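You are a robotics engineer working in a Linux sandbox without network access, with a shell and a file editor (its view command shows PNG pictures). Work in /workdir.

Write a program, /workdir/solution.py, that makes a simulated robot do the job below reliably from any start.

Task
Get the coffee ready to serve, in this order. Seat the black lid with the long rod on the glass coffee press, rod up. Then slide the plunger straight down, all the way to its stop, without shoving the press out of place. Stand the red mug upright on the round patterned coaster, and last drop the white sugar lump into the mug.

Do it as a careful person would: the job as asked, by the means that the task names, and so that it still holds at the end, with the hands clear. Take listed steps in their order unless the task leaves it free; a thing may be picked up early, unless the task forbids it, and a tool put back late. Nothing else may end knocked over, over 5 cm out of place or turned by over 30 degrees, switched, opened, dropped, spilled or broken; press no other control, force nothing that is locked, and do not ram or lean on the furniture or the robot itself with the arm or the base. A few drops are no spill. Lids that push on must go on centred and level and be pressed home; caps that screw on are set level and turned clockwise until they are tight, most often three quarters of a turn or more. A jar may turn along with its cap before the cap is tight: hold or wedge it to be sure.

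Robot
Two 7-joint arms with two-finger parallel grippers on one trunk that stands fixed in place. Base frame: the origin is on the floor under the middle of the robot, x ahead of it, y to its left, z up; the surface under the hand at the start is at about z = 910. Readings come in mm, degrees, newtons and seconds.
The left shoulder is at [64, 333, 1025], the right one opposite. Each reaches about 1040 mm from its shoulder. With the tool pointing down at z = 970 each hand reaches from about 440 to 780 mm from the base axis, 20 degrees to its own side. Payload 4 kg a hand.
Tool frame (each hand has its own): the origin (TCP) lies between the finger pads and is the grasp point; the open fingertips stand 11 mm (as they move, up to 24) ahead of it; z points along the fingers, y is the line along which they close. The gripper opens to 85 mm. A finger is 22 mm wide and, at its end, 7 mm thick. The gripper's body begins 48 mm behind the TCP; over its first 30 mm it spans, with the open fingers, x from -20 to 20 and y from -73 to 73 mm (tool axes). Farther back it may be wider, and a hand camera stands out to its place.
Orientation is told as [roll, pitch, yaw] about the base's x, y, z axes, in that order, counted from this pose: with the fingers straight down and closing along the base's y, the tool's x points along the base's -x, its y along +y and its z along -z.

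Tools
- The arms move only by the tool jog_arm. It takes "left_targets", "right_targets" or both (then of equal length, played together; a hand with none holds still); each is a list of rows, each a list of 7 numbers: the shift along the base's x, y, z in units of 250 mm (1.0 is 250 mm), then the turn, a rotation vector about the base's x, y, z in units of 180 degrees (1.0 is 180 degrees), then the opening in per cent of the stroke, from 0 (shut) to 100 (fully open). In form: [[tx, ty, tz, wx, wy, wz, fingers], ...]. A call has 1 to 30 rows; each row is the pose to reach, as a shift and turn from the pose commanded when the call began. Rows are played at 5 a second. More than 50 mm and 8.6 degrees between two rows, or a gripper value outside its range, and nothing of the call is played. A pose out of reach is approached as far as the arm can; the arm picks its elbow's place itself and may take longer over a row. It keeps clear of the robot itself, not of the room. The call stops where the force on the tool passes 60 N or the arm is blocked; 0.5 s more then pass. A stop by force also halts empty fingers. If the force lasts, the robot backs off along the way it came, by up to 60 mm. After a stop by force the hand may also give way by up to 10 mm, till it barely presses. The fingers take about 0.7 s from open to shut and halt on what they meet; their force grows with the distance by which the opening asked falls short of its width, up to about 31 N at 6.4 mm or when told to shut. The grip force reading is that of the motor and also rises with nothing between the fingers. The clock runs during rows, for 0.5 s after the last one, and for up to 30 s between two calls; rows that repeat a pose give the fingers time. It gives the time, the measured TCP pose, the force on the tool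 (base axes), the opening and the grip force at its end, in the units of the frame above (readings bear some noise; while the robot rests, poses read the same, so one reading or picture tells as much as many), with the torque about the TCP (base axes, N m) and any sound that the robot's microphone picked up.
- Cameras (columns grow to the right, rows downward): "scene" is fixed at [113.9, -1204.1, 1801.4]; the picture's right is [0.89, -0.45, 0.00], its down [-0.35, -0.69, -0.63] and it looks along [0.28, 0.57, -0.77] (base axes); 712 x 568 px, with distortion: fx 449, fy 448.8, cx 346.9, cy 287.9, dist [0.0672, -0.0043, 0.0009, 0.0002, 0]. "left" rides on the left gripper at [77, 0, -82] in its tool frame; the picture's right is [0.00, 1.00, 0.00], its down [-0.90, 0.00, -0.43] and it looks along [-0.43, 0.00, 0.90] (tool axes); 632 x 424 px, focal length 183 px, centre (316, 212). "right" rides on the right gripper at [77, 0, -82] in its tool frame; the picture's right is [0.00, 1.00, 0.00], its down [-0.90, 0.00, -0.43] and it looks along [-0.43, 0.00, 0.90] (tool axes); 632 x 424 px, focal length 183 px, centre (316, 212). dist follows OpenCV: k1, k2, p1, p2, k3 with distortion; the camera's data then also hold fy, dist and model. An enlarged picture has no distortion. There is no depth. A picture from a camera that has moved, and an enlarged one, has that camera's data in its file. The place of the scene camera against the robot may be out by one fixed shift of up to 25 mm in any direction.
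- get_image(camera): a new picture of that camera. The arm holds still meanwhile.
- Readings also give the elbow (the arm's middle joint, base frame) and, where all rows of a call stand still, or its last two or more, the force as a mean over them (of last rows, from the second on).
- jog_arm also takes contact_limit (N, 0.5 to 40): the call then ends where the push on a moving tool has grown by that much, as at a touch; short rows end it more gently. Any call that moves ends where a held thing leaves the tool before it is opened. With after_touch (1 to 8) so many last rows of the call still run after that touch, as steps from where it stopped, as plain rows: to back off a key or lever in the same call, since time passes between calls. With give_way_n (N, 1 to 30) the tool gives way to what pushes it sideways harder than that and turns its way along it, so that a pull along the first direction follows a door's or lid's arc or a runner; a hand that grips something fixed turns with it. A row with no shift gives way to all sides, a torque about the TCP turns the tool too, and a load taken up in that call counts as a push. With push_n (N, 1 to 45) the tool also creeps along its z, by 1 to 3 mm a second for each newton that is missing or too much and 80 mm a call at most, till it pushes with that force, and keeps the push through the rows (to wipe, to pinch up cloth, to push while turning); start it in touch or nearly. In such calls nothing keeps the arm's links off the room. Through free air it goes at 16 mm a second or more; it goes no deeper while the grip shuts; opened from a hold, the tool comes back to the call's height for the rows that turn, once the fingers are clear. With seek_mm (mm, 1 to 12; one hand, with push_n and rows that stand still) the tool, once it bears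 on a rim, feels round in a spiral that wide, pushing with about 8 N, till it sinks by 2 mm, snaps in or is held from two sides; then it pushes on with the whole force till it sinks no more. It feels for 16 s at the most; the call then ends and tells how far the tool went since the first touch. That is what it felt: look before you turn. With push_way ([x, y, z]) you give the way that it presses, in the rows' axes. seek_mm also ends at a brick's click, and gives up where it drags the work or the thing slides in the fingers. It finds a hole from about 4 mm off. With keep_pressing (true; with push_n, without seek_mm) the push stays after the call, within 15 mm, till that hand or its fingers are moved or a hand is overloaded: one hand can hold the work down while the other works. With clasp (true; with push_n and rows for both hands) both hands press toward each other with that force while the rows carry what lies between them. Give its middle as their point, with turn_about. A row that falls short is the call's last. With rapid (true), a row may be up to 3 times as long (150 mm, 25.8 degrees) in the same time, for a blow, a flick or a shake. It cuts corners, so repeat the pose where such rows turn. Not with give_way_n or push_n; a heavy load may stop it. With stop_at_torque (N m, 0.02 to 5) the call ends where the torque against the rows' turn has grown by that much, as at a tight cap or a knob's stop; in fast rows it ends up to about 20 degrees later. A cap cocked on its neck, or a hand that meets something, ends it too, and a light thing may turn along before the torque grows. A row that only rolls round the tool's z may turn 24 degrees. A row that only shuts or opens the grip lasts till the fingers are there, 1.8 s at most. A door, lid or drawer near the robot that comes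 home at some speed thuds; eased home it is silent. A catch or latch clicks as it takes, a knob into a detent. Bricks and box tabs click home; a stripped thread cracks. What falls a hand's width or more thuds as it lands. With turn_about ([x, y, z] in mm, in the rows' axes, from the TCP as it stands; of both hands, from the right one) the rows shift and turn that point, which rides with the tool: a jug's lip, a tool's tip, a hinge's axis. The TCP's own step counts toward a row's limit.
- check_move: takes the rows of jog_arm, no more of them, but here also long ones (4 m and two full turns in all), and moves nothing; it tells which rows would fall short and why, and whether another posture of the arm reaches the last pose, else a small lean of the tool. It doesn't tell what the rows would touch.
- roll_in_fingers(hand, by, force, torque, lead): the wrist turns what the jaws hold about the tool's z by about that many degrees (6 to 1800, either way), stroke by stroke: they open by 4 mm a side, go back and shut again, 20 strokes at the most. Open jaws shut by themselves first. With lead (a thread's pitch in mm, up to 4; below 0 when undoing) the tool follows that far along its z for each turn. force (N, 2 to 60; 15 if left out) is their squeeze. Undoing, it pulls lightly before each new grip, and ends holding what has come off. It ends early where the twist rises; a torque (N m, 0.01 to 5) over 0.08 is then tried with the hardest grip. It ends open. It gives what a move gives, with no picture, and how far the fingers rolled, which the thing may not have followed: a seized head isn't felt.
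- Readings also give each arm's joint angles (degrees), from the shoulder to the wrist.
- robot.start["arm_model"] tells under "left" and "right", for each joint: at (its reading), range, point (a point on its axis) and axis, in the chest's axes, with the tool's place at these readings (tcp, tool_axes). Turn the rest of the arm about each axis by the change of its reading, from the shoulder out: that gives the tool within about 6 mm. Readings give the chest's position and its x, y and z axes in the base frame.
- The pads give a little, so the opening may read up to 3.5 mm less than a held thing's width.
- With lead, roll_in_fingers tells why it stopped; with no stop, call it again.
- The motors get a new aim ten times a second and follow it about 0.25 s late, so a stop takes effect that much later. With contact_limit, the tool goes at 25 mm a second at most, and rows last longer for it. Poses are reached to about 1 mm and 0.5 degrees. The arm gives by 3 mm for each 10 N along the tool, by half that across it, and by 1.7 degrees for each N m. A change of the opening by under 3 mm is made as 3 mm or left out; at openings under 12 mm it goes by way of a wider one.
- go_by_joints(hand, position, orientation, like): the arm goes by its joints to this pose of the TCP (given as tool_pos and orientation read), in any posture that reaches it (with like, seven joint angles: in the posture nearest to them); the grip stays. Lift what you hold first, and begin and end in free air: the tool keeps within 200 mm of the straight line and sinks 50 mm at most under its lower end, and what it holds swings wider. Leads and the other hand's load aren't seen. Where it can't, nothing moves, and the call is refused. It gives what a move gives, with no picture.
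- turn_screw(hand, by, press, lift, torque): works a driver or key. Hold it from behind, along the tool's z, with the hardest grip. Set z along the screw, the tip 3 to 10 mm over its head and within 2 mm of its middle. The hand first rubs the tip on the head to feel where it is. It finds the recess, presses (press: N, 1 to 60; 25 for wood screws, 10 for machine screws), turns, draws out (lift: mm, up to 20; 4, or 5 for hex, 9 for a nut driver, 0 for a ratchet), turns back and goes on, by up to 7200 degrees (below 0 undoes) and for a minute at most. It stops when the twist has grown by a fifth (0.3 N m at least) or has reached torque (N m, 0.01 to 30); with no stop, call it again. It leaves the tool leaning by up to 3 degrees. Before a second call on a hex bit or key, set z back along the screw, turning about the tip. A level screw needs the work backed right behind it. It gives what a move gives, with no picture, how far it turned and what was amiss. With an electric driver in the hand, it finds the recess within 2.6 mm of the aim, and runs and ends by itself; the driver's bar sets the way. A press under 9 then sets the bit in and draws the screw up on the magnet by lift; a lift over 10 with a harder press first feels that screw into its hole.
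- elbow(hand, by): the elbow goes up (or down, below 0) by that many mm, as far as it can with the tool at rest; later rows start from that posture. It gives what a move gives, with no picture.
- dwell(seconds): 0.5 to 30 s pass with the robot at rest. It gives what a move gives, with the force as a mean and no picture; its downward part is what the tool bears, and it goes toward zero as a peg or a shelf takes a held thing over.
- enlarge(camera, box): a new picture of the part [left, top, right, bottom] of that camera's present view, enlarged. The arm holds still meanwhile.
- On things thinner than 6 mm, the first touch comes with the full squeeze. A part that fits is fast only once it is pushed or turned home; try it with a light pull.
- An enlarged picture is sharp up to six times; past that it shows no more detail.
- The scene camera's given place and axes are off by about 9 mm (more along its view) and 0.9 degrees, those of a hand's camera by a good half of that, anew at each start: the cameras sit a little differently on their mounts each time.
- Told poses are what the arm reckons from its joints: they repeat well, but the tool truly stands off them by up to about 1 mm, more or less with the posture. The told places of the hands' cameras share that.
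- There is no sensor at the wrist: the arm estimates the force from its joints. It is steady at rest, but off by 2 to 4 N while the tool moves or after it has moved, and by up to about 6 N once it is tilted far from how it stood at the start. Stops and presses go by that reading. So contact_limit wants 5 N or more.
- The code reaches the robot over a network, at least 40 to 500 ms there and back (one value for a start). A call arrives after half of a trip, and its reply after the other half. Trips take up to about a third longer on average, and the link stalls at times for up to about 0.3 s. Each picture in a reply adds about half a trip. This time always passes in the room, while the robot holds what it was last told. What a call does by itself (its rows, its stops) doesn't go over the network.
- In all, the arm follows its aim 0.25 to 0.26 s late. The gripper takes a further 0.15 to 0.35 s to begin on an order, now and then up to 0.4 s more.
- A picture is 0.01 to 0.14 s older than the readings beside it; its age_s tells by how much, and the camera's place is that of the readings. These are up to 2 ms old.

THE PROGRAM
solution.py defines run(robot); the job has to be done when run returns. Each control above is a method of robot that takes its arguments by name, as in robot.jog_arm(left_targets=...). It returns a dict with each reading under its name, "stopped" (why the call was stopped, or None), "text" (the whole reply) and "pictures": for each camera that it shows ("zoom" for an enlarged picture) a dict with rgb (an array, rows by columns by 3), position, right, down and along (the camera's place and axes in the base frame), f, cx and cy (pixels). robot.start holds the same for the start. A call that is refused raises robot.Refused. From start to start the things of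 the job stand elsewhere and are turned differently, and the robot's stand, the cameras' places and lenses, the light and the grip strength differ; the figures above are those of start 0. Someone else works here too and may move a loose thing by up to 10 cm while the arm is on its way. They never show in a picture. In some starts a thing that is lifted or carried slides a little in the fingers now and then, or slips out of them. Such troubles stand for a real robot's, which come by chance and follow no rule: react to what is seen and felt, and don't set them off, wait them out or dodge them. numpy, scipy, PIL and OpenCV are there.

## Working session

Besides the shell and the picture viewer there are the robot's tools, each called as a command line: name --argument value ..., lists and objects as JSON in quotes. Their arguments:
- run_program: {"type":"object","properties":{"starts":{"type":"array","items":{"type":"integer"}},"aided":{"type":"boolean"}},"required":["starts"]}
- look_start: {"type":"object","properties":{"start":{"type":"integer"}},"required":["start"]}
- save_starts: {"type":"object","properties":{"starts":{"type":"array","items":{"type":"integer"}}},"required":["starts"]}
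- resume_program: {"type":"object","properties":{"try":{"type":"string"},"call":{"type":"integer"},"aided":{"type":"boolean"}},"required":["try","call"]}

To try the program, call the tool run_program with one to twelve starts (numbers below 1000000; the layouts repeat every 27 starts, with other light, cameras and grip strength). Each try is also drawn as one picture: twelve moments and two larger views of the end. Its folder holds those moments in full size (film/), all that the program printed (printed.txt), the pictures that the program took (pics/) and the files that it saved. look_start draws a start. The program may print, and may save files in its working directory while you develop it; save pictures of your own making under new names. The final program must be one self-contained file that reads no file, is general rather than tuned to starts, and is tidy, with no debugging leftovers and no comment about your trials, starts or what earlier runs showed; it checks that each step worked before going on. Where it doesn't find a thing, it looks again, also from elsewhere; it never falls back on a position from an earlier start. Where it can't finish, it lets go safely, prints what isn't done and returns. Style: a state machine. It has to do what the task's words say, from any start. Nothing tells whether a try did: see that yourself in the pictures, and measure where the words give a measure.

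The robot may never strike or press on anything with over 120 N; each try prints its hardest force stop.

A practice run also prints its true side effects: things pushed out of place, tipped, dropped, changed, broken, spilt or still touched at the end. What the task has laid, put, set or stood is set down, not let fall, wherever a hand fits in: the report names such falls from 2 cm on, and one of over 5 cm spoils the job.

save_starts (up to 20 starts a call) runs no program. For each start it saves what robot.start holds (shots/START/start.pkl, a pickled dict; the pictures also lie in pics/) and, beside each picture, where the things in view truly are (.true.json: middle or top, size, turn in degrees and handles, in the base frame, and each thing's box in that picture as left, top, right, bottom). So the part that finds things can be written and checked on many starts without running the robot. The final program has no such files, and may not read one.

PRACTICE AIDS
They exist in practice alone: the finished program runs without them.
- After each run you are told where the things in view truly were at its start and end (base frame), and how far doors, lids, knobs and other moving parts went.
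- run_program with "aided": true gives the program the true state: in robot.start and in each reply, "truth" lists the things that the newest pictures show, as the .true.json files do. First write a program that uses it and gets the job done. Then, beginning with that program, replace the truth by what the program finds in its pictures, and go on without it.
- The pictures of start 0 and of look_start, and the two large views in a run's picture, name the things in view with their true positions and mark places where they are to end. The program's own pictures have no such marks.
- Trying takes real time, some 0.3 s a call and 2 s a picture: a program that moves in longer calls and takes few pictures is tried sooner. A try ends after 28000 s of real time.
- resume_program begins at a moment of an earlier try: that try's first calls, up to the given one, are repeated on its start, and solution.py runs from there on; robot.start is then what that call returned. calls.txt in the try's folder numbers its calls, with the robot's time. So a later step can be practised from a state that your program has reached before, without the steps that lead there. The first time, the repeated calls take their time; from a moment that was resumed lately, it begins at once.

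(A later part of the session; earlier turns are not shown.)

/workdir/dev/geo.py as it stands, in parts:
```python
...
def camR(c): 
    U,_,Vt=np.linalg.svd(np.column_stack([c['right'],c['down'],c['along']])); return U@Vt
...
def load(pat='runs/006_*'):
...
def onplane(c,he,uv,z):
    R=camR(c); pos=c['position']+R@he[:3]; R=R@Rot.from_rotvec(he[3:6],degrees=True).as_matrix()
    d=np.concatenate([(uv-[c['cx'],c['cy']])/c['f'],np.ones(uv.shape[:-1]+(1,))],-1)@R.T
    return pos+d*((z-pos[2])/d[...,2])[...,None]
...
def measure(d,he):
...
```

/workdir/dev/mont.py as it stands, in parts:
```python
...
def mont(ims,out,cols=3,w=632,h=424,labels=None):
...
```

```bash
cd /workdir; cat dev/e4.py; cat dev/geo.py; cat dev/ba.py; cat dev/mont.py; cat dev/tab.py
```

```text
def run(robot):
    s=robot.start; T={}
    for n in ['cafetiere lid','cafetiere','mug','coaster','sugar lump']: T[n]=truth(s,n)
    lid=np.array(T['cafetiere lid']['centre']); press=body(T['cafetiere'],24.5)
    mug=body(T['mug'],19.5); co=np.array(T['coaster']['centre']); su=np.array(T['sugar lump']['centre'])
    hand='right' if lid[1]<0 else 'left'; sg=1 if hand=='left' else -1
    h=H(robot,hand); S=np.array([64,333*sg,1025.]); K=Kin(s,hand); rec=[]
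    sc=s['pictures']['scene']
    az=lambda p: np.degrees(np.arctan2(p[1]-S[1],p[0]-S[0]))
    at=lambda a,r,z: np.array([S[0]+r*np.cos(np.radians(a)),S[1]+r*np.sin(np.radians(a)),z])
    def keep(tag,c):
        c=dict(c); c['tag']=tag; c['p']=h.p; c['R']=h.R; c['w']=h.last[hand+'_grip_width']; rec.append(c); return c
    def pic(tag):
        h.last=robot.get_image(camera=hand) if False else h.last
        return keep(tag,h.pic())
    def gbj(p,R):
        q0=np.array(h.last[hand+'_joint angles']); q0[[2,4,6]]=0; q0[0]=-sg*az(p)
        q,e=K.ik(p,R,q0)
        h.last=robot.go_by_joints(hand=hand,position=p.tolist(),orientation=rpy_of(R).tolist(),like=q.tolist()); h.show('gbj')
    idle=H(robot,'left' if sg<0 else 'right')
    h.last=idle.move([300,-sg*200,1220],step=45)
    a0=az((lid+mug+co)/3)
    h.move(at(a0,400,1225),Rot.from_euler('z',a0-az(h.p),degrees=True).as_matrix()@h.R,step=45)
    gbj(at(a0,400,1225),toolR(a0,25)); h.move(h.p)
    pic('hub')
    for tag,P in (('press',press),('lid',lid),('mug',mug),('sugar',su),('coaster',co)):
        r=np.hypot(*(P-S)[:2])-(60 if tag=='press' else 90); t=30 if r<620 else 45 if r<760 else 60
        z=1200 if r<700 else 1130
        if tag=='sugar' and r>400: z=1130
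        a=az(P); hd=a+(25 if tag=='press' else 0)
        p=P-(60 if tag=='press' else 90)*np.array([np.cos(np.radians(hd)),np.sin(np.radians(hd)),0]); p[2]=z
        if h.p[2]<1190: h.move(at(az(h.p),min(650,np.hypot(*(h.p-S)[:2])),1200),step=45)
        if z<1190: h.move(at(a,min(r,650),1200),toolR(hd,t),step=45)
        h.move(p,toolR(hd,t),hold=1,step=45)
        c=pic(tag)
        if tag in('press','sugar'): keep(tag+'_zoom',zoomat(h,hand,c,P,70 if tag=='press' else 36))
    keep('fl',h.zoom(hand,[60,200,360,424])); keep('fr',h.zoom(hand,[272,200,572,424]))
    h.move(h.p,g=0,hold=4); pic('shut')
    zoomat(h,'scene',sc,h.p-110*h.R[:,2],90)
    pickle.dump(dict(rec=rec,T=T,hand=hand),open('rec.pkl','wb'))
import pickle,cv2,glob,sys,numpy as np
from scipy.spatial.transform import Rotation as Rot
from scipy.optimize import least_squares
np.set_printoptions(precision=2,suppress=True,linewidth=200)
def body(t,off):
    a=np.radians(t['yaw']); return np.array(t['centre'])-off*np.array([np.cos(a),np.sin(a),0])
def camR(c): 
    U,_,Vt=np.linalg.svd(np.column_stack([c['right'],c['down'],c['along']])); return U@Vt
def proj(c,he,P):
    R=camR(c); pos=c['position']+R@he[:3]; R=R@Rot.from_rotvec(he[3:6],degrees=True).as_matrix()
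    d=(P-pos)@R
    return np.stack([c['cx']+c['f']*d[...,0]/d[...,2],c['cy']+c['f']*d[...,1]/d[...,2]],-1)
def samp(img,uv):
    return cv2.remap(img,(uv[...,0]-.5).astype(np.float32),(uv[...,1]-.5).astype(np.float32),cv2.INTER_LINEAR,borderMode=cv2.BORDER_CONSTANT,borderValue=np.nan)
def edges(img,uv,n,L):
    t=np.arange(-L-1.5,L+1.51,.5); pr=samp(img,uv[:,None]+t[None,:,None]*n[:,None])
    g=np.nan_to_num(pr[:,4:]-pr[:,:-4]); k=np.clip(g[:,1:-1].argmax(1)+1,1,g.shape[1]-2); i=np.arange(len(uv))
    a,b,c=g[i,k-1],g[i,k],g[i,k+1]; off=t[k+2]+.5*np.clip(.5*(a-c)/np.minimum(a-2*b+c,-1e-6),-1,1)
    return uv+off[:,None]*n,b,pr[i,np.maximum(k-2,0)],pr[i,np.minimum(k+6,len(t)-1)]
def load(pat='runs/006_*'):
    D=[]
    for r in sorted(glob.glob(pat)):
        d=pickle.load(open(r+'/rec.pkl','rb')); d['name']=r[9:]
        T=d['T']; d['pos']=dict(lid=np.array(T['cafetiere lid']['centre']),press=body(T['cafetiere'],24.5),mug=body(T['mug'],19.5),coaster=np.array(T['coaster']['centre']),sugar=np.array(T['sugar lump']['centre']))
        for c in d['rec']:
            f=c['rgb'].astype(np.float32)/255; c['lum']=f.mean(2); c['red']=(f[...,0]-f[...,1])/(f[...,0]+.08)
        D.append(d)
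    return D
def onplane(c,he,uv,z):
    R=camR(c); pos=c['position']+R@he[:3]; R=R@Rot.from_rotvec(he[3:6],degrees=True).as_matrix()
    d=np.concatenate([(uv-[c['cx'],c['cy']])/c['f'],np.ones(uv.shape[:-1]+(1,))],-1)@R.T
    return pos+d*((z-pos[2])/d[...,2])[...,None]
A=np.linspace(0,2*np.pi,90,endpoint=False); U=np.stack([np.cos(A),np.sin(A),0*A],1)
def fitc(c,he,img,ctr,r,z,Ls=(12,6,3,2),thr=.06,free=True):
    x=np.array([ctr[0],ctr[1],r]); C=lambda x:np.array([x[0],x[1],z])
    for k,L in enumerate(Ls):
        uv=proj(c,he,C(x)+x[2]*U); n=proj(c,he,C(x)+(x[2]+1)*U)-uv; s=np.linalg.norm(n,axis=1); n/=s[:,None]
        e,g,_,_=edges(img,uv,n,max(1.5,round(L*np.median(s))))
        ok=g>thr
        if ok.sum()<30: return None
        P=onplane(c,he,e[ok],z)
        fr=free and k>1
        f=least_squares(lambda y:np.hypot(P[:,0]-y[0],P[:,1]-y[1])-(y[2] if fr else r),x,loss='cauchy',f_scale=max(.4,L/5)); x=f.x
    return x,(np.abs(f.fun)<.8).sum()/90
def measure(d,he):
    obs=[]
    for c in d['rec']:
        if c['tag'] in('shut','fl','fr'): continue
        for name,z,r in(('press',1075,45),('lid',927,50),('mug',1000,36.5),('coaster',916,0),('sugar',922,0)):
            P=np.array([*d['pos'][name][:2],z]); v=P-c['position']; ang=np.degrees(np.arctan2(np.hypot(*v[:2]),-v[2]))
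            uv=proj(c,he,P)
            if v@c['along']<50 or not(30<uv[0]<600 and 30<uv[1]<400): continue
            if c['f']<200 and uv[1]>215 and abs(uv[0]-316)>35 or uv[1]>300 and c['f']<200: continue
            if name=='press':
                if c['tag']!='press_zoom': continue
                o=fitc(c,he,c['lum'],P,r,z,Ls=(3,2,1.5,1.5),thr=.04) 
                best=o
                for dx in(-6,0,6):
                    for dy in(-6,0,6):
                        o=fitc(c,he,c['lum'],P+[dx,dy,0],r,z,Ls=(4,2,1.5,1.5),thr=.04)
                        if o and (not best or o[1]>best[1]): best=o
                o=best
            elif name=='lid':
                if ang>35: continue
                o=fitc(c,he,c['lum'],P,r,z,thr=.15)
            elif name=='mug':
                if ang>50: continue
                o=fitc(c,he,c['red'],P,r,z,thr=.1)
            elif name=='coaster':
                if ang>55: continue
                x=P.copy(); g=np.arange(-30,30.1,.5); X,Y=np.meshgrid(g,g)
                for _ in range(12):
                    w=np.nan_to_num(samp(c['red'],proj(c,he,np.stack([X+x[0],Y+x[1],X*0+z],-1))))
                    w=np.clip(w-.7*w[np.hypot(X,Y)<16].max(),0,None)*(np.hypot(X,Y)<16)
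                    x[:2]+=[(w*X).sum()/w.sum(),(w*Y).sum()/w.sum()]
                o=(np.array([x[0],x[1],0]),1)
            else:
                if c['tag']!='sugar_zoom': continue
                g=np.arange(-30,30.1,.25); X,Y=np.meshgrid(g,g); a=np.radians(d['T']['sugar lump']['yaw'])
                im=np.nan_to_num(samp(c['lum'],proj(c,he,np.stack([X+P[0],Y+P[1],X*0+z],-1))))
                kx,ky=np.meshgrid(g[80:-80],g[80:-80]); m=np.maximum(abs(kx*np.cos(a)+ky*np.sin(a)),abs(ky*np.cos(a)-kx*np.sin(a)))
                k=((m>7)&(m<7.8))/((m>7)&(m<7.8)).sum()-((m>8)&(m<8.8))/((m>8)&(m<8.8)).sum()
                s=cv2.filter2D(im,-1,k); s[np.hypot(X,Y)>16]=0; i=np.unravel_index(s.argmax(),s.shape)
                o=(np.array([P[0]+X[i],P[1]+Y[i],0]),1)
            if o and o[1]>.55: obs.append((c,name,z,proj(c,he,np.array([*o[0][:2],z])),o[0][2],o[1]))
    return obs
def solve(d,obs):
    names=list(d['pos'])
    def res(x):
        r=[x[:3]/5,x[3:6]/.5,x[6:]/.35]
        for c,name,z,uv,_,_ in obs:
            i=names.index(name); P=d['pos'][name][:2]+x[6+2*i:8+2*i]
            r.append((onplane(c,x,uv,z)[:2]-P)/.4)
        return np.concatenate(r)
    return least_squares(res,np.zeros(16),loss='soft_l1')
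import sys; sys.path.insert(0,'dev')
from geo import *
D=load(); out={}
for d in D:
    he=np.zeros(6)
    for it in range(3):
        obs=measure(d,he); f=solve(d,obs); he=f.x[:6]
    cov=np.linalg.inv(f.jac.T@f.jac)
    print(d['name'],len(obs),he,'sd',np.sqrt(np.diag(cov))[:6],'rms',round(np.sqrt(np.mean((f.fun[16:]*.4)**2)),2),'obj',np.abs(f.x[6:]).max().round(2))
    print('    radii',{n:np.round([o[4] for o in obs if o[1]==n],1).tolist() for n in('press','lid','mug')})
    out[d['name']]=he
pickle.dump(out,open('dev/he.pkl','wb'))
import sys,cv2,numpy as np,glob
def mont(ims,out,cols=3,w=632,h=424,labels=None):
    o=[]
    for k,im in enumerate(ims):
        s=min(w/im.shape[1],h/im.shape[0]); im=cv2.resize(im,None,fx=s,fy=s,interpolation=cv2.INTER_AREA)
        c=np.zeros((h,w,3),np.uint8); c[:im.shape[0],:im.shape[1]]=im[:h,:w]
        if labels: cv2.putText(c,labels[k],(4,16),0,.55,(0,255,0),2)
        o.append(c)
    while len(o)%cols: o.append(np.zeros((h,w,3),np.uint8))
    cv2.imwrite(out,np.vstack([np.hstack(o[i:i+cols]) for i in range(0,len(o),cols)]))
if __name__=='__main__':
    run=glob.glob(f'/workdir/runs/{sys.argv[1]}*')[0]
    fs=[]
    for a in sys.argv[2:]:
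        fs+=sorted(glob.glob(f'{run}/pics/{a}*.png'))
    mont([cv2.imread(f) for f in fs],'/workdir/view/a.png',cols=3 if len(fs)>4 else min(2,len(fs)),labels=[f.split('/')[-1][:-4] for f in fs])
import json,pickle,glob,numpy as np
for s in range(40):
    d=pickle.load(open(f'shots/{s}/start.pkl','rb'))
    P=d['pictures']
    th={}
    for c in ['left','right','scene']:
        for t in json.load(open(f'shots/{s}/pics/000_{c}.true.json'))['things']: th[t['name']]=t
    I=lambda v:[int(round(x)) for x in v]
    print(s,'cam',I(P['scene']['position']),round(P['scene']['f']),P['scene']['rgb'].shape[:2],'L',I(d['left_tool_pos']),I(d['left_orientation']),'R',I(d['right_tool_pos']),I(d['right_orientation']),I(d['chest position']), P['right']['f'],P['right']['rgb'].shape[:2], 'roomyaw',th.get('vinegar bottle',th.get('oil bottle',{})).get('yaw'))
    o='    '
    for n in ['cafetiere','cafetiere lid','mug','coaster','sugar lump']:
        t=th.get(n)
        if t: o+=f"{n[-6:]} {I(t['centre'])} {I(t['size'])} {int(t['yaw'])}; "
        else: o+=n+' NONE; '
    print(o)
```

View /workdir/start0/pics/000_scene.png

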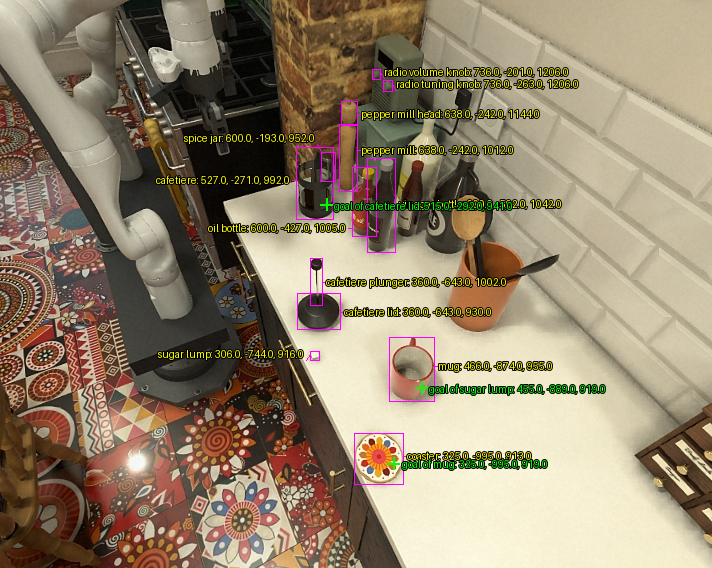

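```bash
cd /workdir; python3 - <<'E'
import sys; sys.path.insert(0,'dev')
from geo import *
from mont import mont
D=load()
ims=[];lab=[]
for d in D:
    for c in d['rec']:
        if c['tag']=='hub': ims.append(c['rgb'][...,::-1].copy()); lab.append(d['name'])
mont(ims,'view/a.png',cols=3,labels=lab)
E
python3 dev/tab.py | head -54
```

```text
0 cam [114, -1204, 1801] 449 (568, 712) L [375, -30, 1205] [0, 0, 0] R [264, -376, 1253] [0, 0, 0] [0, 0, 1025] 182.6 (424, 632) roomyaw -90.0
    etiere [527, -271, 992] [143, 94, 165] 60; re lid [360, -643, 930] [100, 100, 40] -15; mug [466, -874, 955] [119, 80, 90] 55; oaster [325, -995, 913] [92, 92, 6] -62; r lump [306, -744, 916] [16, 16, 12] 172; 
1 cam [1063, 73, 1763] 501 (568, 712) L [294, 457, 1205] [0, 0, 0] R [370, 70, 1205] [0, 0, 0] [0, 0, 1025] 182.6 (424, 632) roomyaw 0.0
    etiere [321, 527, 992] [143, 94, 165] 150; re lid [457, 365, 930] [100, 100, 40] 50; mug [888, 451, 955] [119, 80, 90] 146; oaster [873, 319, 913] [92, 92, 6] 91; r lump [669, 424, 916] [16, 16, 12] 114; 
2 cam [575, -1167, 1765] 458 (568, 712) L [459, -5, 1205] [0, 0, 0] R [310, -446, 1205] [0, 0, 0] [0, 0, 1025] 182.6 (424, 632) roomyaw -90.0
    etiere [527, -271, 992] [143, 94, 165] 60; re lid [373, -305, 930] [100, 100, 40] 170; mug [558, -694, 955] [119, 80, 90] 168; oaster [519, -911, 913] [92, 92, 6] 59; r lump [404, -719, 916] [16, 16, 12] 62; 
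3 cam [1225, 293, 1757] 458 (568, 712) L [361, 407, 1205] [0, 0, 0] R [374, 44, 1205] [0, 0, 0] [0, 0, 1025] 182.6 (424, 632) roomyaw 0.0
    etiere [371, 477, 992] [143, 94, 165] 150; re lid [617, 368, 930] [100, 100, 40] 168; mug [763, 273, 955] [119, 80, 90] -94; oaster [957, 343, 913] [92, 92, 6] 130; r lump [685, 451, 916] [16, 16, 12] 179; 
4 cam [1218, -170, 1675] 608 (568, 712) L [320, 439, 1205] [0, 0, 0] R [460, 10, 1204] [0, 0, 0] [0, 0, 1025] 182.6 (424, 632) roomyaw 0.0
    etiere [321, 477, 992] [143, 94, 165] 150; re lid [478, 376, 930] [100, 100, 40] 90; mug [730, 408, 955] [119, 80, 90] 65; oaster [1014, 434, 913] [92, 92, 6] 60; r lump [554, 484, 916] [16, 16, 12] 147; 
5 cam [-214, -1007, 1585] 609 (568, 712) L [376, -12, 1206] [0, 0, 0] R [320, -331, 1205] [0, 0, 0] [0, 0, 1025] 182.6 (424, 632) roomyaw -90.0
    etiere [527, -271, 992] [143, 94, 165] 60; re lid [486, -498, 930] [100, 100, 40] 13; mug [469, -793, 955] [119, 80, 90] -20; oaster [494, -950, 913] [92, 92, 6] 96; r lump [314, -706, 916] [16, 16, 12] -61; 
6 cam [952, -165, 1734] 634 (568, 712) L [358, 409, 1205] [0, 0, 0] R [375, 25, 1205] [0, 0, 0] [0, 0, 1025] 182.6 (424, 632) roomyaw 0.0
    etiere [321, 527, 992] [143, 94, 165] 150; re lid [471, 367, 930] [100, 100, 40] 57; mug [689, 383, 955] [119, 80, 90] 145; oaster [885, 464, 913] [92, 92, 6] 101; r lump [651, 526, 916] [16, 16, 12] -132; 
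7 cam [1056, 31, 1854] 510 (568, 712) L [349, 417, 1205] [0, 0, 0] R [375, 33, 1205] [0, 0, 0] [0, 0, 1025] 182.6 (424, 632) roomyaw 0.0
    etiere [321, 477, 992] [143, 94, 165] 150; re lid [571, 371, 930] [100, 100, 40] -73; mug [748, 484, 955] [119, 80, 90] -91; oaster [960, 401, 913] [92, 92, 6] -26; r lump [838, 267, 916] [16, 16, 12] -97; 
8 cam [84, -1176, 1670] 499 (568, 712) L [370, -67, 1205] [0, 0, 0] R [296, -456, 1205] [0, 0, 0] [0, 0, 1025] 182.6 (424, 632) roomyaw -90.0
    etiere [527, -271, 992] [143, 94, 165] 60; re lid [417, -527, 930] [100, 100, 40] 127; mug [552, -853, 955] [119, 80, 90] -57; oaster [399, -906, 913] [92, 92, 6] 59; r lump [405, -645, 916] [16, 16, 12] 120; 
9 cam [1176, 426, 1794] 498 (568, 712) L [311, 338, 1225] [0, 0, 0] R [376, 17, 1204] [0, 0, 0] [0, 0, 1025] 182.6 (424, 632) roomyaw 0.0
    etiere [321, 477, 992] [143, 94, 165] 150; re lid [550, 378, 930] [100, 100, 40] -28; mug [811, 365, 955] [119, 80, 90] 134; oaster [960, 328, 913] [92, 92, 6] -27; r lump [500, 475, 916] [16, 16, 12] 81; 
10 cam [349, -1332, 1599] 494 (568, 712) L [372, -58, 1205] [0, 0, 0] R [305, -450, 1205] [0, 0, 0] [0, 0, 1025] 182.6 (424, 632) roomyaw -90.0
    etiere [527, -271, 992] [143, 94, 165] 60; re lid [332, -368, 930] [100, 100, 40] 100; mug [347, -562, 955] [119, 80, 90] -3; oaster [523, -932, 913] [92, 92, 6] 44; r lump [357, -711, 916] [16, 16, 12] -82; 
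11 cam [-26, -1320, 1938] 763 (568, 712) L [376, -24, 1205] [0, 0, 0] R [362, -406, 1205] [0, 0, 0] [0, 0, 1025] 182.6 (424, 632) roomyaw -90.0
    etiere [527, -271, 992] [143, 94, 165] 60; re lid [403, -629, 930] [100, 100, 40] -139; mug [557, -681, 955] [119, 80, 90] 170; oaster [528, -866, 913] [92, 92, 6] -170; r lump [584, -573, 916] [16, 16, 12] 141; 
12 cam [-120, -1084, 1706] 541 (568, 712) L [375, -34, 1206] [0, 0, 0] R [314, -444, 1205] [0, 0, 0] [0, 0, 1025] 182.6 (424, 632) roomyaw -90.0
    etiere [527, -271, 992] [143, 94, 165] 60; re lid [360, -265, 930] [100, 100, 40] -119; mug [501, -671, 955] [119, 80, 90] 160; oaster [616, -977, 913] [92, 92, 6] 108; r lump [301, -550, 916] [16, 16, 12] -26; 
13 cam [-33, -1106, 1680] 569 (568, 712) L [371, -62, 1205] [0, 0, 0] R [318, -332, 1205] [0, 0, 0] [0, 0, 1025] 182.6 (424, 632) roomyaw -90.0
    etiere [527, -271, 992] [143, 94, 165] 60; re lid [331, -710, 930] [100, 100, 40] 89; mug [314, -857, 955] [119, 80, 90] 82; oaster [542, -901, 913] [92, 92, 6] 161; r lump [361, -500, 916] [16, 16, 12] 76; 
14 cam [953, -427, 1985] 763 (568, 712) L [324, 436, 1205] [0, 0, 0] R [376, 4, 1231] [0, 0, 0] [0, 0, 1025] 182.6 (424, 632) roomyaw 0.0
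    etiere [321, 477, 992] [143, 94, 165] 150; re lid [574, 419, 930] [100, 100, 40] 2; mug [784, 512, 955] [119, 80, 90] -91; oaster [842, 279, 913] [92, 92, 6] 2; r lump [704, 471, 916] [16, 16, 12] -96; 
15 cam [707, -194, 1767] 702 (568, 712) L [299, 349, 1232] [0, 0, 0] R [372, 58, 1206] [0, 0, 0] [0, 0, 1025] 182.6 (424, 632) roomyaw 0.0
    etiere [321, 477, 992] [143, 94, 165] 150; re lid [444, 313, 930] [100, 100, 40] -46; mug [741, 461, 955] [119, 80, 90] -82; oaster [814, 298, 913] [92, 92, 6] 3; r lump [516, 464, 916] [16, 16, 12] 30; 
16 cam [-151, -989, 1601] 588 (568, 712) L [376, -10, 1205] [0, 0, 0] R [312, -337, 1205] [0, 0, 0] [0, 0, 1025] 182.6 (424, 632) roomyaw -90.0
    etiere [527, -271, 992] [143, 94, 165] 60; re lid [470, -518, 930] [100, 100, 40] -134; mug [501, -828, 955] [119, 80, 90] -25; oaster [344, -823, 913] [92, 92, 6] -168; r lump [436, -635, 916] [16, 16, 12] -94; 
17 cam [1234, 652, 1565] 592 (568, 712) L [310, 340, 1205] [0, 0, 0] R [375, 26, 1205] [0, 0, 0] [0, 0, 1025] 182.6 (424, 632) roomyaw 0.0
    etiere [321, 477, 992] [143, 94, 165] 150; re lid [498, 290, 930] [100, 100, 40] -123; mug [820, 495, 955] [119, 80, 90] 136; oaster [910, 276, 913] [92, 92, 6] -103; r lump [667, 353, 916] [16, 16, 12] -19; 
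18 cam [1210, 488, 1814] 439 (568, 712) L [320, 440, 1205] [0, 0, 0] R [375, 28, 1232] [0, 0, 0] [0, 0, 1025] 182.6 (424, 632) roomyaw 0.0
    etiere [321, 477, 992] [143, 94, 165] 150; re lid [587, 288, 930] [100, 100, 40] -12; mug [768, 378, 955] [119, 80, 90] 82; oaster [1011, 453, 913] [92, 92, 6] 74; r lump [869, 447, 916] [16, 16, 12] -111; 
19 cam [1586, 231, 1706] 763 (568, 712) L [354, 413, 1205] [0, 0, 0] R [460, 2, 1205] [0, 0, 0] [0, 0, 1025] 182.6 (424, 632) roomyaw 0.0
    etiere [371, 477, 992] [143, 94, 165] 150; re lid [536, 270, 930] [100, 100, 40] -177; mug [781, 345, 955] [119, 80, 90] 177; oaster [754, 505, 913] [92, 92, 6] -24; r lump [911, 282, 916] [16, 16, 12] -81; 
20 cam [1200, 499, 1714] 470 (568, 712) L [335, 428, 1205] [0, 0, 0] R [369, 73, 1206] [0, 0, 0] [0, 0, 1025] 182.6 (424, 632) roomyaw 0.0
    etiere [321, 527, 992] [143, 94, 165] 150; re lid [337, 331, 930] [100, 100, 40] -170; mug [721, 383, 955] [119, 80, 90] -173; oaster [897, 520, 913] [92, 92, 6] -31; r lump [551, 500, 916] [16, 16, 12] -134; 
21 cam [634, -1441, 2049] 649 (568, 712) L [373, -50, 1205] [0, 0, 0] R [275, -369, 1244] [0, 0, 0] [0, 0, 1025] 182.6 (424, 632) roomyaw -90.0
    etiere [527, -271, 992] [143, 94, 165] 60; re lid [490, -487, 930] [100, 100, 40] -96; mug [533, -651, 955] [119, 80, 90] -146; oaster [410, -966, 913] [92, 92, 6] 38; r lump [306, -754, 916] [16, 16, 12] -139; 
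22 cam [300, -1305, 1702] 456 (568, 712) L [373, -50, 1205] [0, 0, 0] R [313, -444, 1205] [0, 0, 0] [0, 0, 1025] 182.6 (424, 632) roomyaw -90.0
    etiere [527, -271, 992] [143, 94, 165] 60; re lid [418, -583, 930] [100, 100, 40] 167; mug [458, -725, 955] [119, 80, 90] -157; oaster [362, -973, 913] [92, 92, 6] 63; r lump [299, -487, 916] [16, 16, 12] -138; 
23 cam [1155, 258, 1655] 499 (568, 712) L [354, 412, 1205] [0, 0, 0] R [376, 10, 1205] [0, 0, 0] [0, 0, 1025] 182.6 (424, 632) roomyaw 0.0
    etiere [321, 477, 992] [143, 94, 165] 150; re lid [496, 351, 930] [100, 100, 40] -163; mug [652, 333, 955] [119, 80, 90] -43; oaster [804, 304, 913] [92, 92, 6] 49; r lump [670, 489, 916] [16, 16, 12] -84; 
24 cam [1353, -124, 2093] 656 (568, 712) L [320, 330, 1257] [0, 0, 0] R [372, 55, 1206] [0, 0, 0] [0, 0, 1025] 182.6 (424, 632) roomyaw 0.0
    etiere [321, 477, 992] [143, 94, 165] 150; re lid [758, 283, 930] [100, 100, 40] 163; mug [522, 350, 955] [119, 80, 90] -126; oaster [1027, 357, 913] [92, 92, 6] 129; r lump [830, 422, 916] [16, 16, 12] 66; 
25 cam [660, -1055, 1857] 475 (568, 712) L [374, -33, 1205] [0, 0, 0] R [358, -409, 1205] [0, 0, 0] [0, 0, 1025] 182.6 (424, 632) roomyaw -90.0
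    etiere [527, -271, 992] [143, 94, 165] 60; re lid [335, -264, 930] [100, 100, 40] 72; mug [559, -681, 955] [119, 80, 90] 98; oaster [437, -945, 913] [92, 92, 6] -19; r lump [301, -837, 916] [16, 16, 12] 96; 
26 cam [803, -246, 1767] 656 (568, 712) L [264, 377, 1244] [0, 0, 0] R [375, 32, 1205] [0, 0, 0] [0, 0, 1025] 182.6 (424, 632) roomyaw 0.0
    etiere [371, 477, 992] [143, 94, 165] 150; re lid [570, 433, 930] [100, 100, 40] -1; mug [738, 502, 955] [119, 80, 90] -67; oaster [930, 399, 913] [92, 92, 6] 107; r lump [718, 293, 916] [16, 16, 12] 176; 
```

View /workdir/view/a.png

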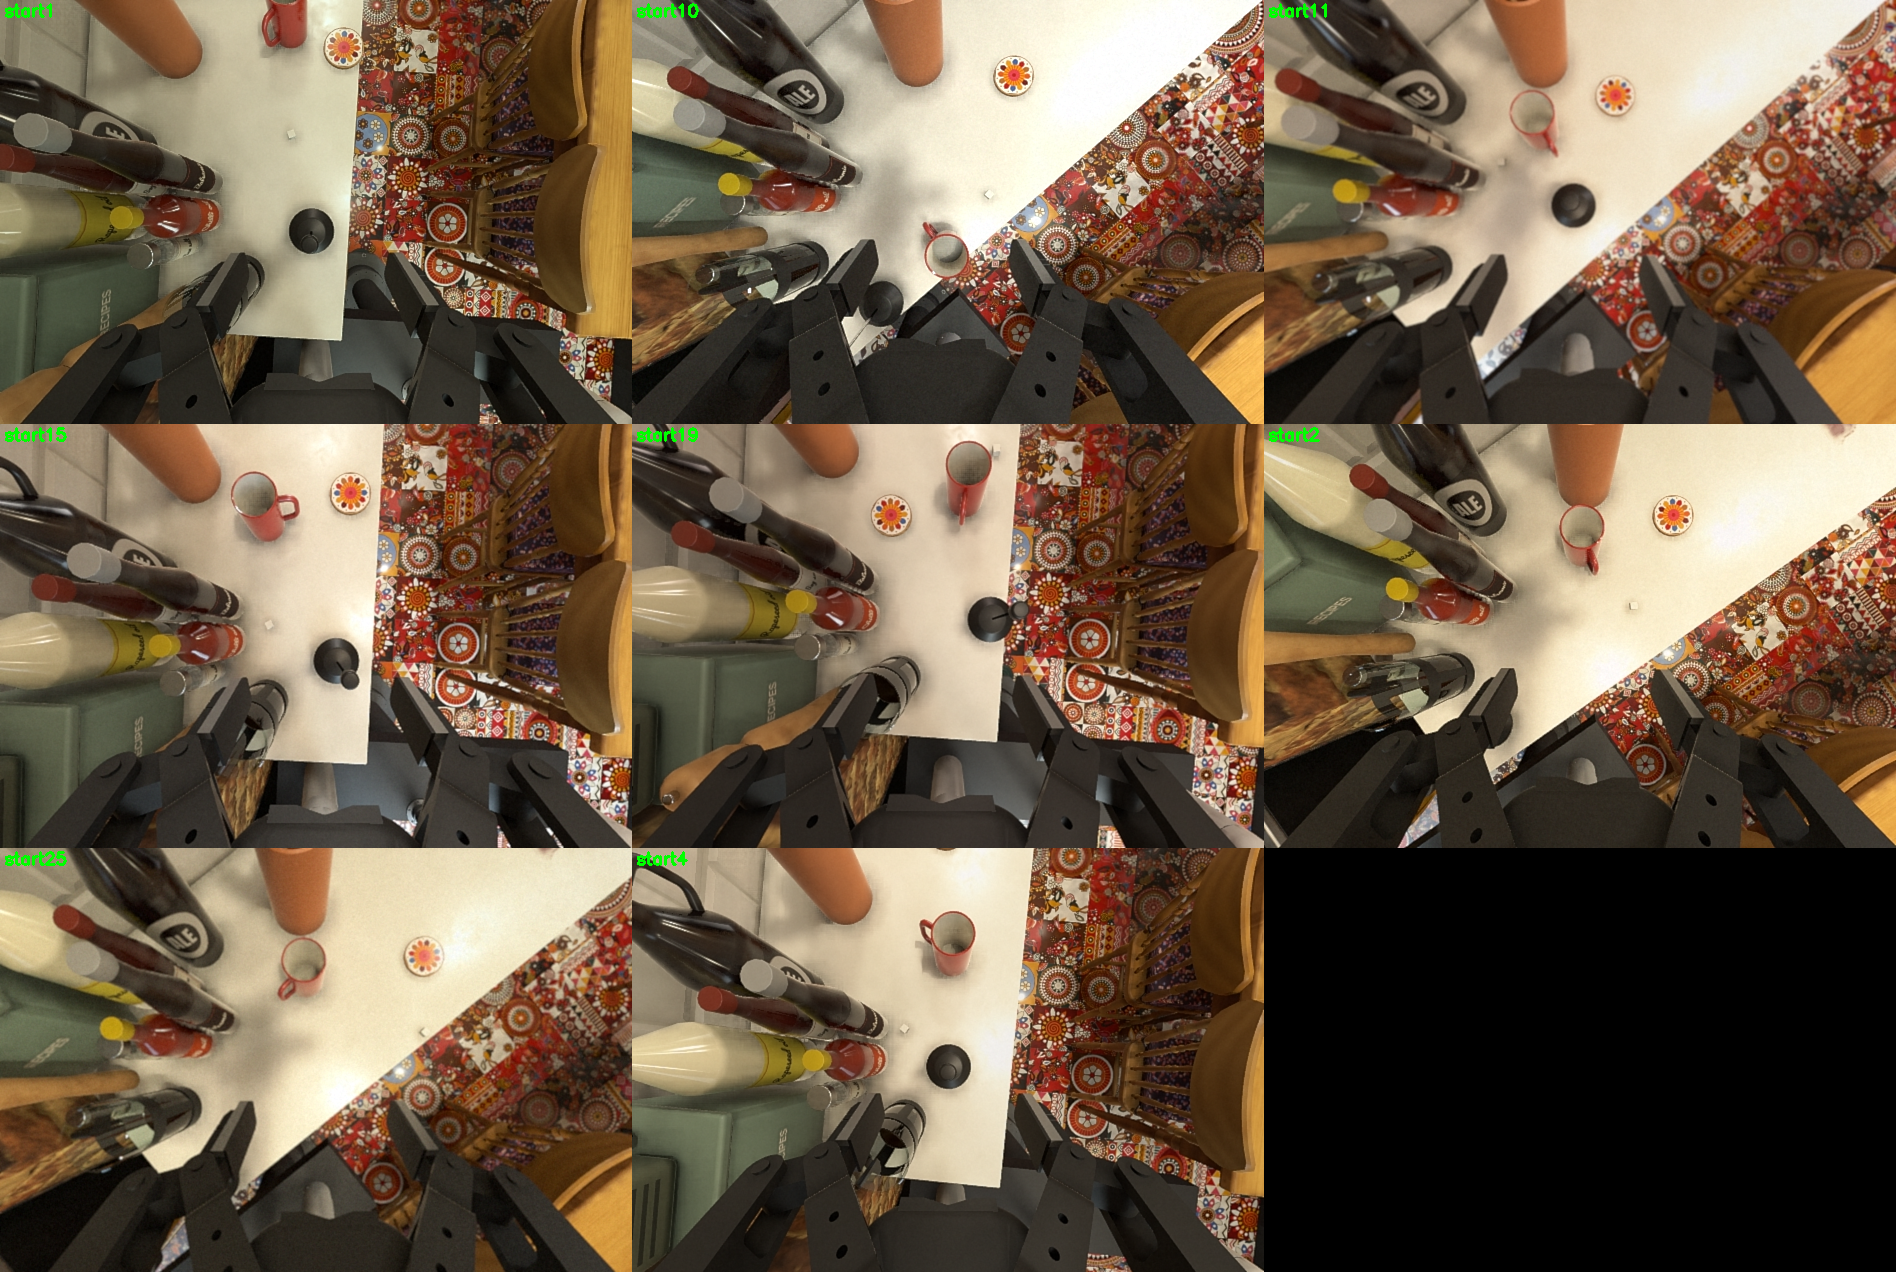

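```bash
cd /workdir; python3 - <<'E'
import sys; sys.path.insert(0,'dev')
from geo import *
from mont import mont
D=load()
he=pickle.load(open('dev/he.pkl','rb'))
for k,v in he.items(): print(k,v)
ims=[];lab=[]
for d in D[:4]:
    for c in d['rec']:
        if c['tag'] in('fl','fr','shut'):
            ims.append((np.power(c['rgb'][...,::-1]/255.,.6)*255).astype(np.uint8)); lab.append(d['name']+c['tag']); print(d['name'],c['tag'],c['rgb'].shape,c['f'],c['cx'],c['cy'],c['w'])
mont(ims,'view/a.png',cols=3,labels=lab)
E
```

```text
start1 [-0.5  -2.68  3.2   0.28  0.18 -0.17]
start10 [ 4.16  5.58 -0.61  0.29 -0.51  0.13]
start11 [ 2.11 -5.29 -0.85  0.02  0.85 -0.47]
start15 [-2.59 -0.54  7.63 -0.04 -0.38  0.05]
start19 [ 0.31 -3.39  3.86 -0.6   0.16 -0.27]
start2 [-3.54  1.46  2.2  -0.   -0.25 -0.42]
start25 [-4.96 -1.23 -0.85  0.45  0.44  0.19]
start4 [-1.26  0.85 -1.77  0.1  -0.41  0.32]
start1 fl (424, 632, 3) 345.7 516.6 22.7 85.3
start1 fr (424, 632, 3) 345.7 115.4 22.7 85.3
start1 shut (424, 632, 3) 182.6 316.0 212.0 0.0
start10 fl (424, 632, 3) 345.7 516.6 22.7 85.2
start10 fr (424, 632, 3) 345.7 115.4 22.7 85.2
start10 shut (424, 632, 3) 182.6 316.0 212.0 0.0
start11 fl (424, 632, 3) 345.7 516.6 22.7 85.1
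start11 fr (424, 632, 3) 345.7 115.4 22.7 85.1
start11 shut (424, 632, 3) 182.6 316.0 212.0 0.0
start15 fl (424, 632, 3) 345.7 516.6 22.7 85.1
start15 fr (424, 632, 3) 345.7 115.4 22.7 85.1
start15 shut (424, 632, 3) 182.6 316.0 212.0 0.0
```

View /workdir/view/a.png

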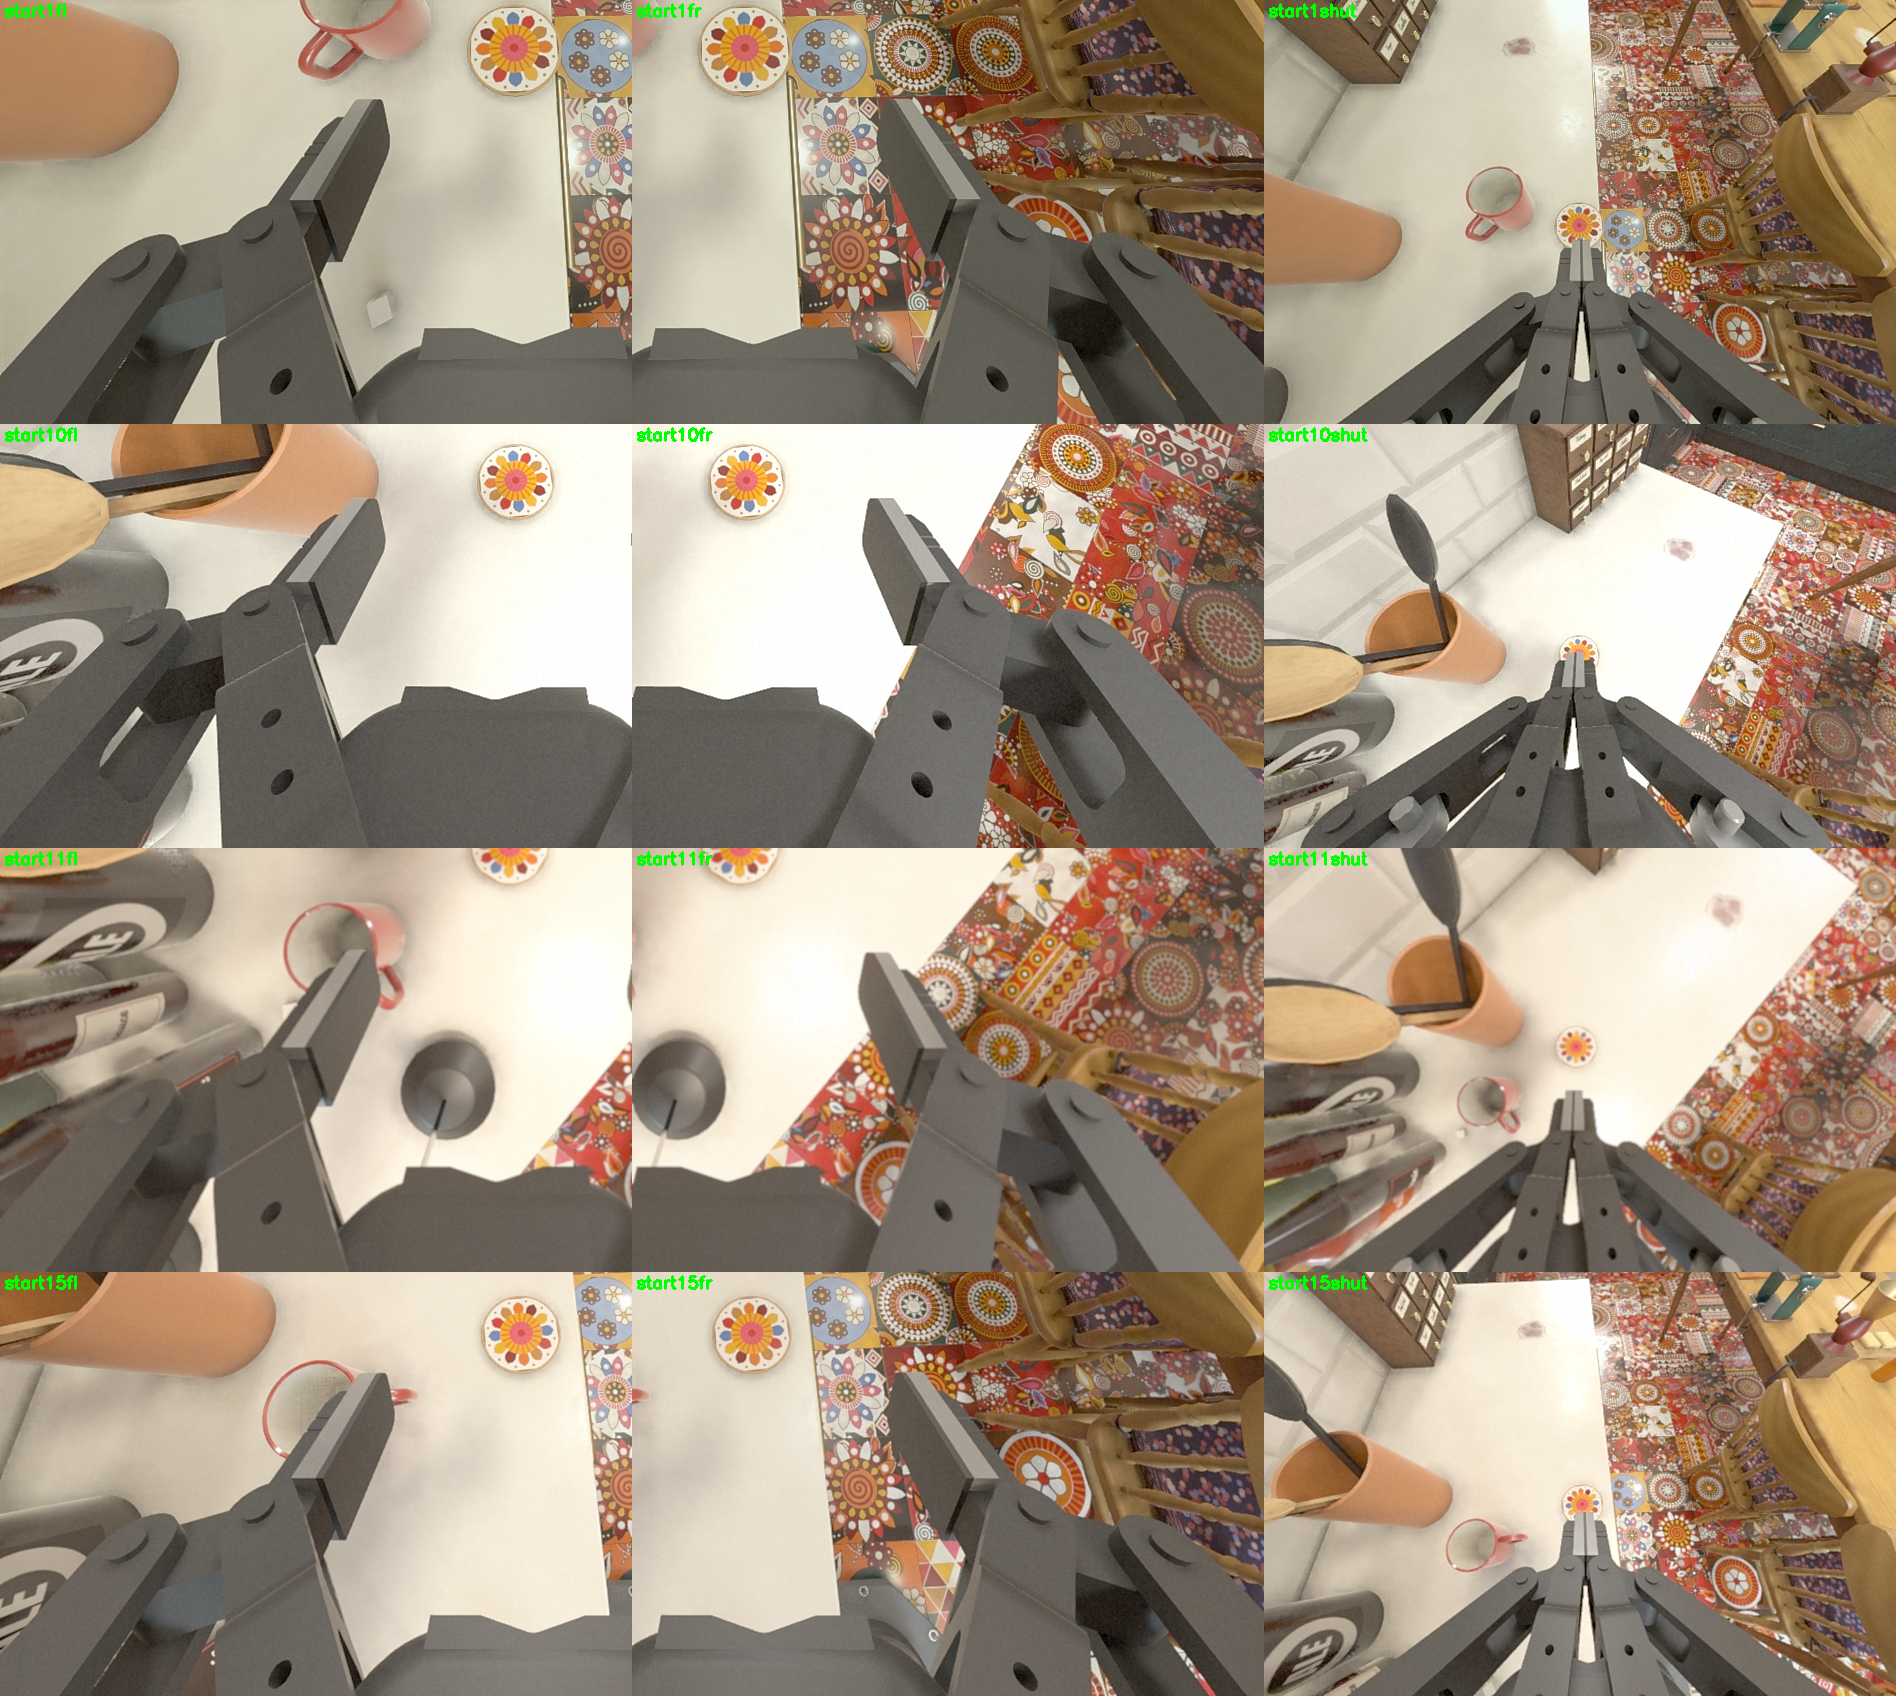

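```bash
cd /workdir; cat > dev/sfm.py <<'E'
import sys,time; sys.path.insert(0,'dev')
from geo import *
from itertools import combinations
def feats(c):
    # re-project to a camera that looks straight down
    R=camR(c); F=200; n=900
    g=(np.arange(n)+.5-n/2)/F; X,Y=np.meshgrid(g,g); d=np.stack([X,-Y,-np.ones_like(X)],-1)@R
    uv=np.stack([c['cx']+c['f']*d[...,0]/np.maximum(d[...,2],1e-3),c['cy']+c['f']*d[...,1]/np.maximum(d[...,2],1e-3)],-1)
    gray=cv2.cvtColor(c['rgb'],cv2.COLOR_RGB2GRAY)
    im=cv2.remap(gray,(uv[...,0]-.5).astype('f4'),(uv[...,1]-.5).astype('f4'),cv2.INTER_CUBIC)
    u,v=uv[...,0],uv[...,1]
    m=(u>8)&(u<624)&(v>8)&(v<416)&(v<225+np.clip(abs(u-316)-110,0,999)*.7)
    k,des=cv2.SIFT_create(1500,contrastThreshold=.02,enable_precise_upscale=True).detectAndCompute(im,m.astype('u1'))
    p=(np.array([q.pt for q in k])+.5-n/2)/F
    r=np.stack([p[:,0],-p[:,1],-np.ones(len(p))],-1)@R
    return r/np.linalg.norm(r,axis=1)[:,None],des
def calib(pics,verbose=False):
    Fs=[feats(c) for c in pics]; rows=[]
    for i,j in combinations(range(len(pics)),2):
        for a,b in cv2.BFMatcher().knnMatch(Fs[i][1],Fs[j][1],k=2):
            if a.distance<.7*b.distance: rows.append((i,j,*Fs[i][0][a.queryIdx],*Fs[j][0][a.trainIdx]))
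    rows=np.array(rows); I,J=rows[:,0].astype(int),rows[:,1].astype(int)
    Rs=np.array([camR(c) for c in pics]); Ps=np.array([c['position'] for c in pics])
    def res(x,full=False):
        Q=Rs@Rot.from_rotvec(x[3:],degrees=True).as_matrix(); P=Ps+Rs@x[:3]
        a=np.einsum('nij,nj->ni',Q[I],rows[:,2:5]); b=np.einsum('nij,nj->ni',Q[J],rows[:,5:8]); t=P[J]-P[I]
        na,nb=np.cross(t,a),np.cross(t,b)
        e=(na*b).sum(1)/np.sqrt((na**2).sum(1)+(nb**2).sum(1))*183
        if full: return e,np.linalg.norm(nb,axis=1)/np.linalg.norm(np.cross(a,b),axis=1)
        return np.r_[e,x[:3]/5*.2,x[3:]/.5*.2]
    x=np.zeros(6)
    for s in(2,.7,.25): f=least_squares(res,x,loss='cauchy',f_scale=s); x=f.x
    e,dep=res(x,True); ok=abs(e)<.5
    return x,np.sqrt(np.diag(np.linalg.inv(f.jac.T@f.jac)))*.2,len(e),ok.sum(),(ok&(dep<600)).sum(),np.median(abs(e))
if __name__=='__main__':
  D=load(); HE=pickle.load(open('dev/he.pkl','rb')); out={}
  for d in D:
    t=time.time()
    x,*o=calib([c for c in d['rec'] if c['f']<200 and c['tag']!='shut'])
    print(d['name'],x,'diff',x-HE[d['name']],*o,round(time.time()-t,1)); out[d['name']]=x
    obs=measure(d,x)
    print('    ',' '.join(f"{n[:2]}{onplane(c,x,uv,z)[:2]-d['pos'][n][:2]}" for c,n,z,uv,_,_ in obs if c['tag'].startswith(n)))
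  pickle.dump(out,open('dev/he_sfm.pkl','wb'))
E
python3 dev/sfm.py
```

```text
start1 [-0.78 -1.98  1.    0.13  0.41 -0.03] diff [-0.29  0.7  -2.2  -0.15  0.23  0.14] [0.49 0.72 0.91 0.01 0.02 0.02] 2323 2008 120 0.05809641407692681 1.3
     pr[ 0.36 -2.  ] li[-0.87 -1.18] mu[-2.19 -0.42] su[-1.  -1.5] co[-1.23 -1.26]
start10 [ 2.73  9.6   6.83  0.53 -0.5  -0.22] diff [-1.43  4.02  7.44  0.24  0.01 -0.35] [0.94 1.02 1.95 0.01 0.04 0.02] 2590 2269 78 0.07927132650716498 1.2
     pr[-3.67 -1.16] li[-2.68  1.03] mu[-0.7   3.52] su[-0.75  3.25] co[0.35 2.11]
start11 [ 2.83 -3.62 -1.73  0.18  0.8  -0.59] diff [ 0.72  1.67 -0.88  0.17 -0.05 -0.13] [0.63 1.09 2.49 0.03 0.04 0.03] 1761 1534 163 0.05006172942559871 1.1
     pr[-0.37  0.18] li[-0.2   0.08] mu[-1.02  0.38] su[-0.5   0.25] co[-0.08  0.44]
start15 [-1.52 -2.42  7.17 -0.19 -0.38  0.19] diff [ 1.07 -1.88 -0.45 -0.15 -0.    0.13] [0.47 0.49 0.7  0.01 0.02 0.02] 2140 1751 140 0.06221467996136989 1.1
     pr[ 1.37 -2.1 ] li[ 1.16 -0.93] mu[ 1.66 -1.86] su[ 1. -1.] co[ 1.34 -0.28]
start19 [ 1.53 -2.21  6.24 -0.34  0.03 -0.31] diff [ 1.22  1.18  2.38  0.25 -0.13 -0.04] [0.44 0.41 1.02 0.02 0.02 0.01] 2165 1915 114 0.05210901861212242 1.2
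     pr[ 0.58 -1.36] li[ 0.91 -0.4 ] mu[-0.13 -0.03] su[ 0.25 -0.5 ] co[ 0.88 -0.14]
start2 [-3.51  1.26  1.46  0.3  -0.24 -0.41] diff [ 0.03 -0.2  -0.74  0.3   0.01  0.01] [0.5  0.61 0.93 0.02 0.04 0.02] 1487 1222 131 0.040657857214478114 1.2
     pr[ 1.62 -1.53] li[ 2.18 -0.86] mu[ 1.65 -1.57] su[ 2. -2.] co[ 1.91 -2.11]
start25 [-4.86 -3.67 -0.38  0.27  0.56  0.05] diff [ 0.1  -2.44  0.46 -0.18  0.12 -0.13] [0.32 0.57 0.88 0.02 0.02 0.02] 1348 1068 82 0.05406468985330372 1.1
     pr[-0.29  0.31] li[ 1.09 -1.1 ] mu[ 1.27 -1.08] su[-0.25 -2.  ] co[-0.5  -2.37]
start4 [ 1.93  1.33 -3.18 -0.05 -0.68  0.08] diff [ 3.19  0.48 -1.41 -0.15 -0.27 -0.24] [0.9  0.72 1.78 0.02 0.04 0.02] 1921 1628 26 0.05429032588181317 1.1
     pr[-0.36 -1.76] li[-0.55 -2.21] mu[-0.39 -0.78] su[-0.5  -2.25] co[-1.51 -1.55]
```

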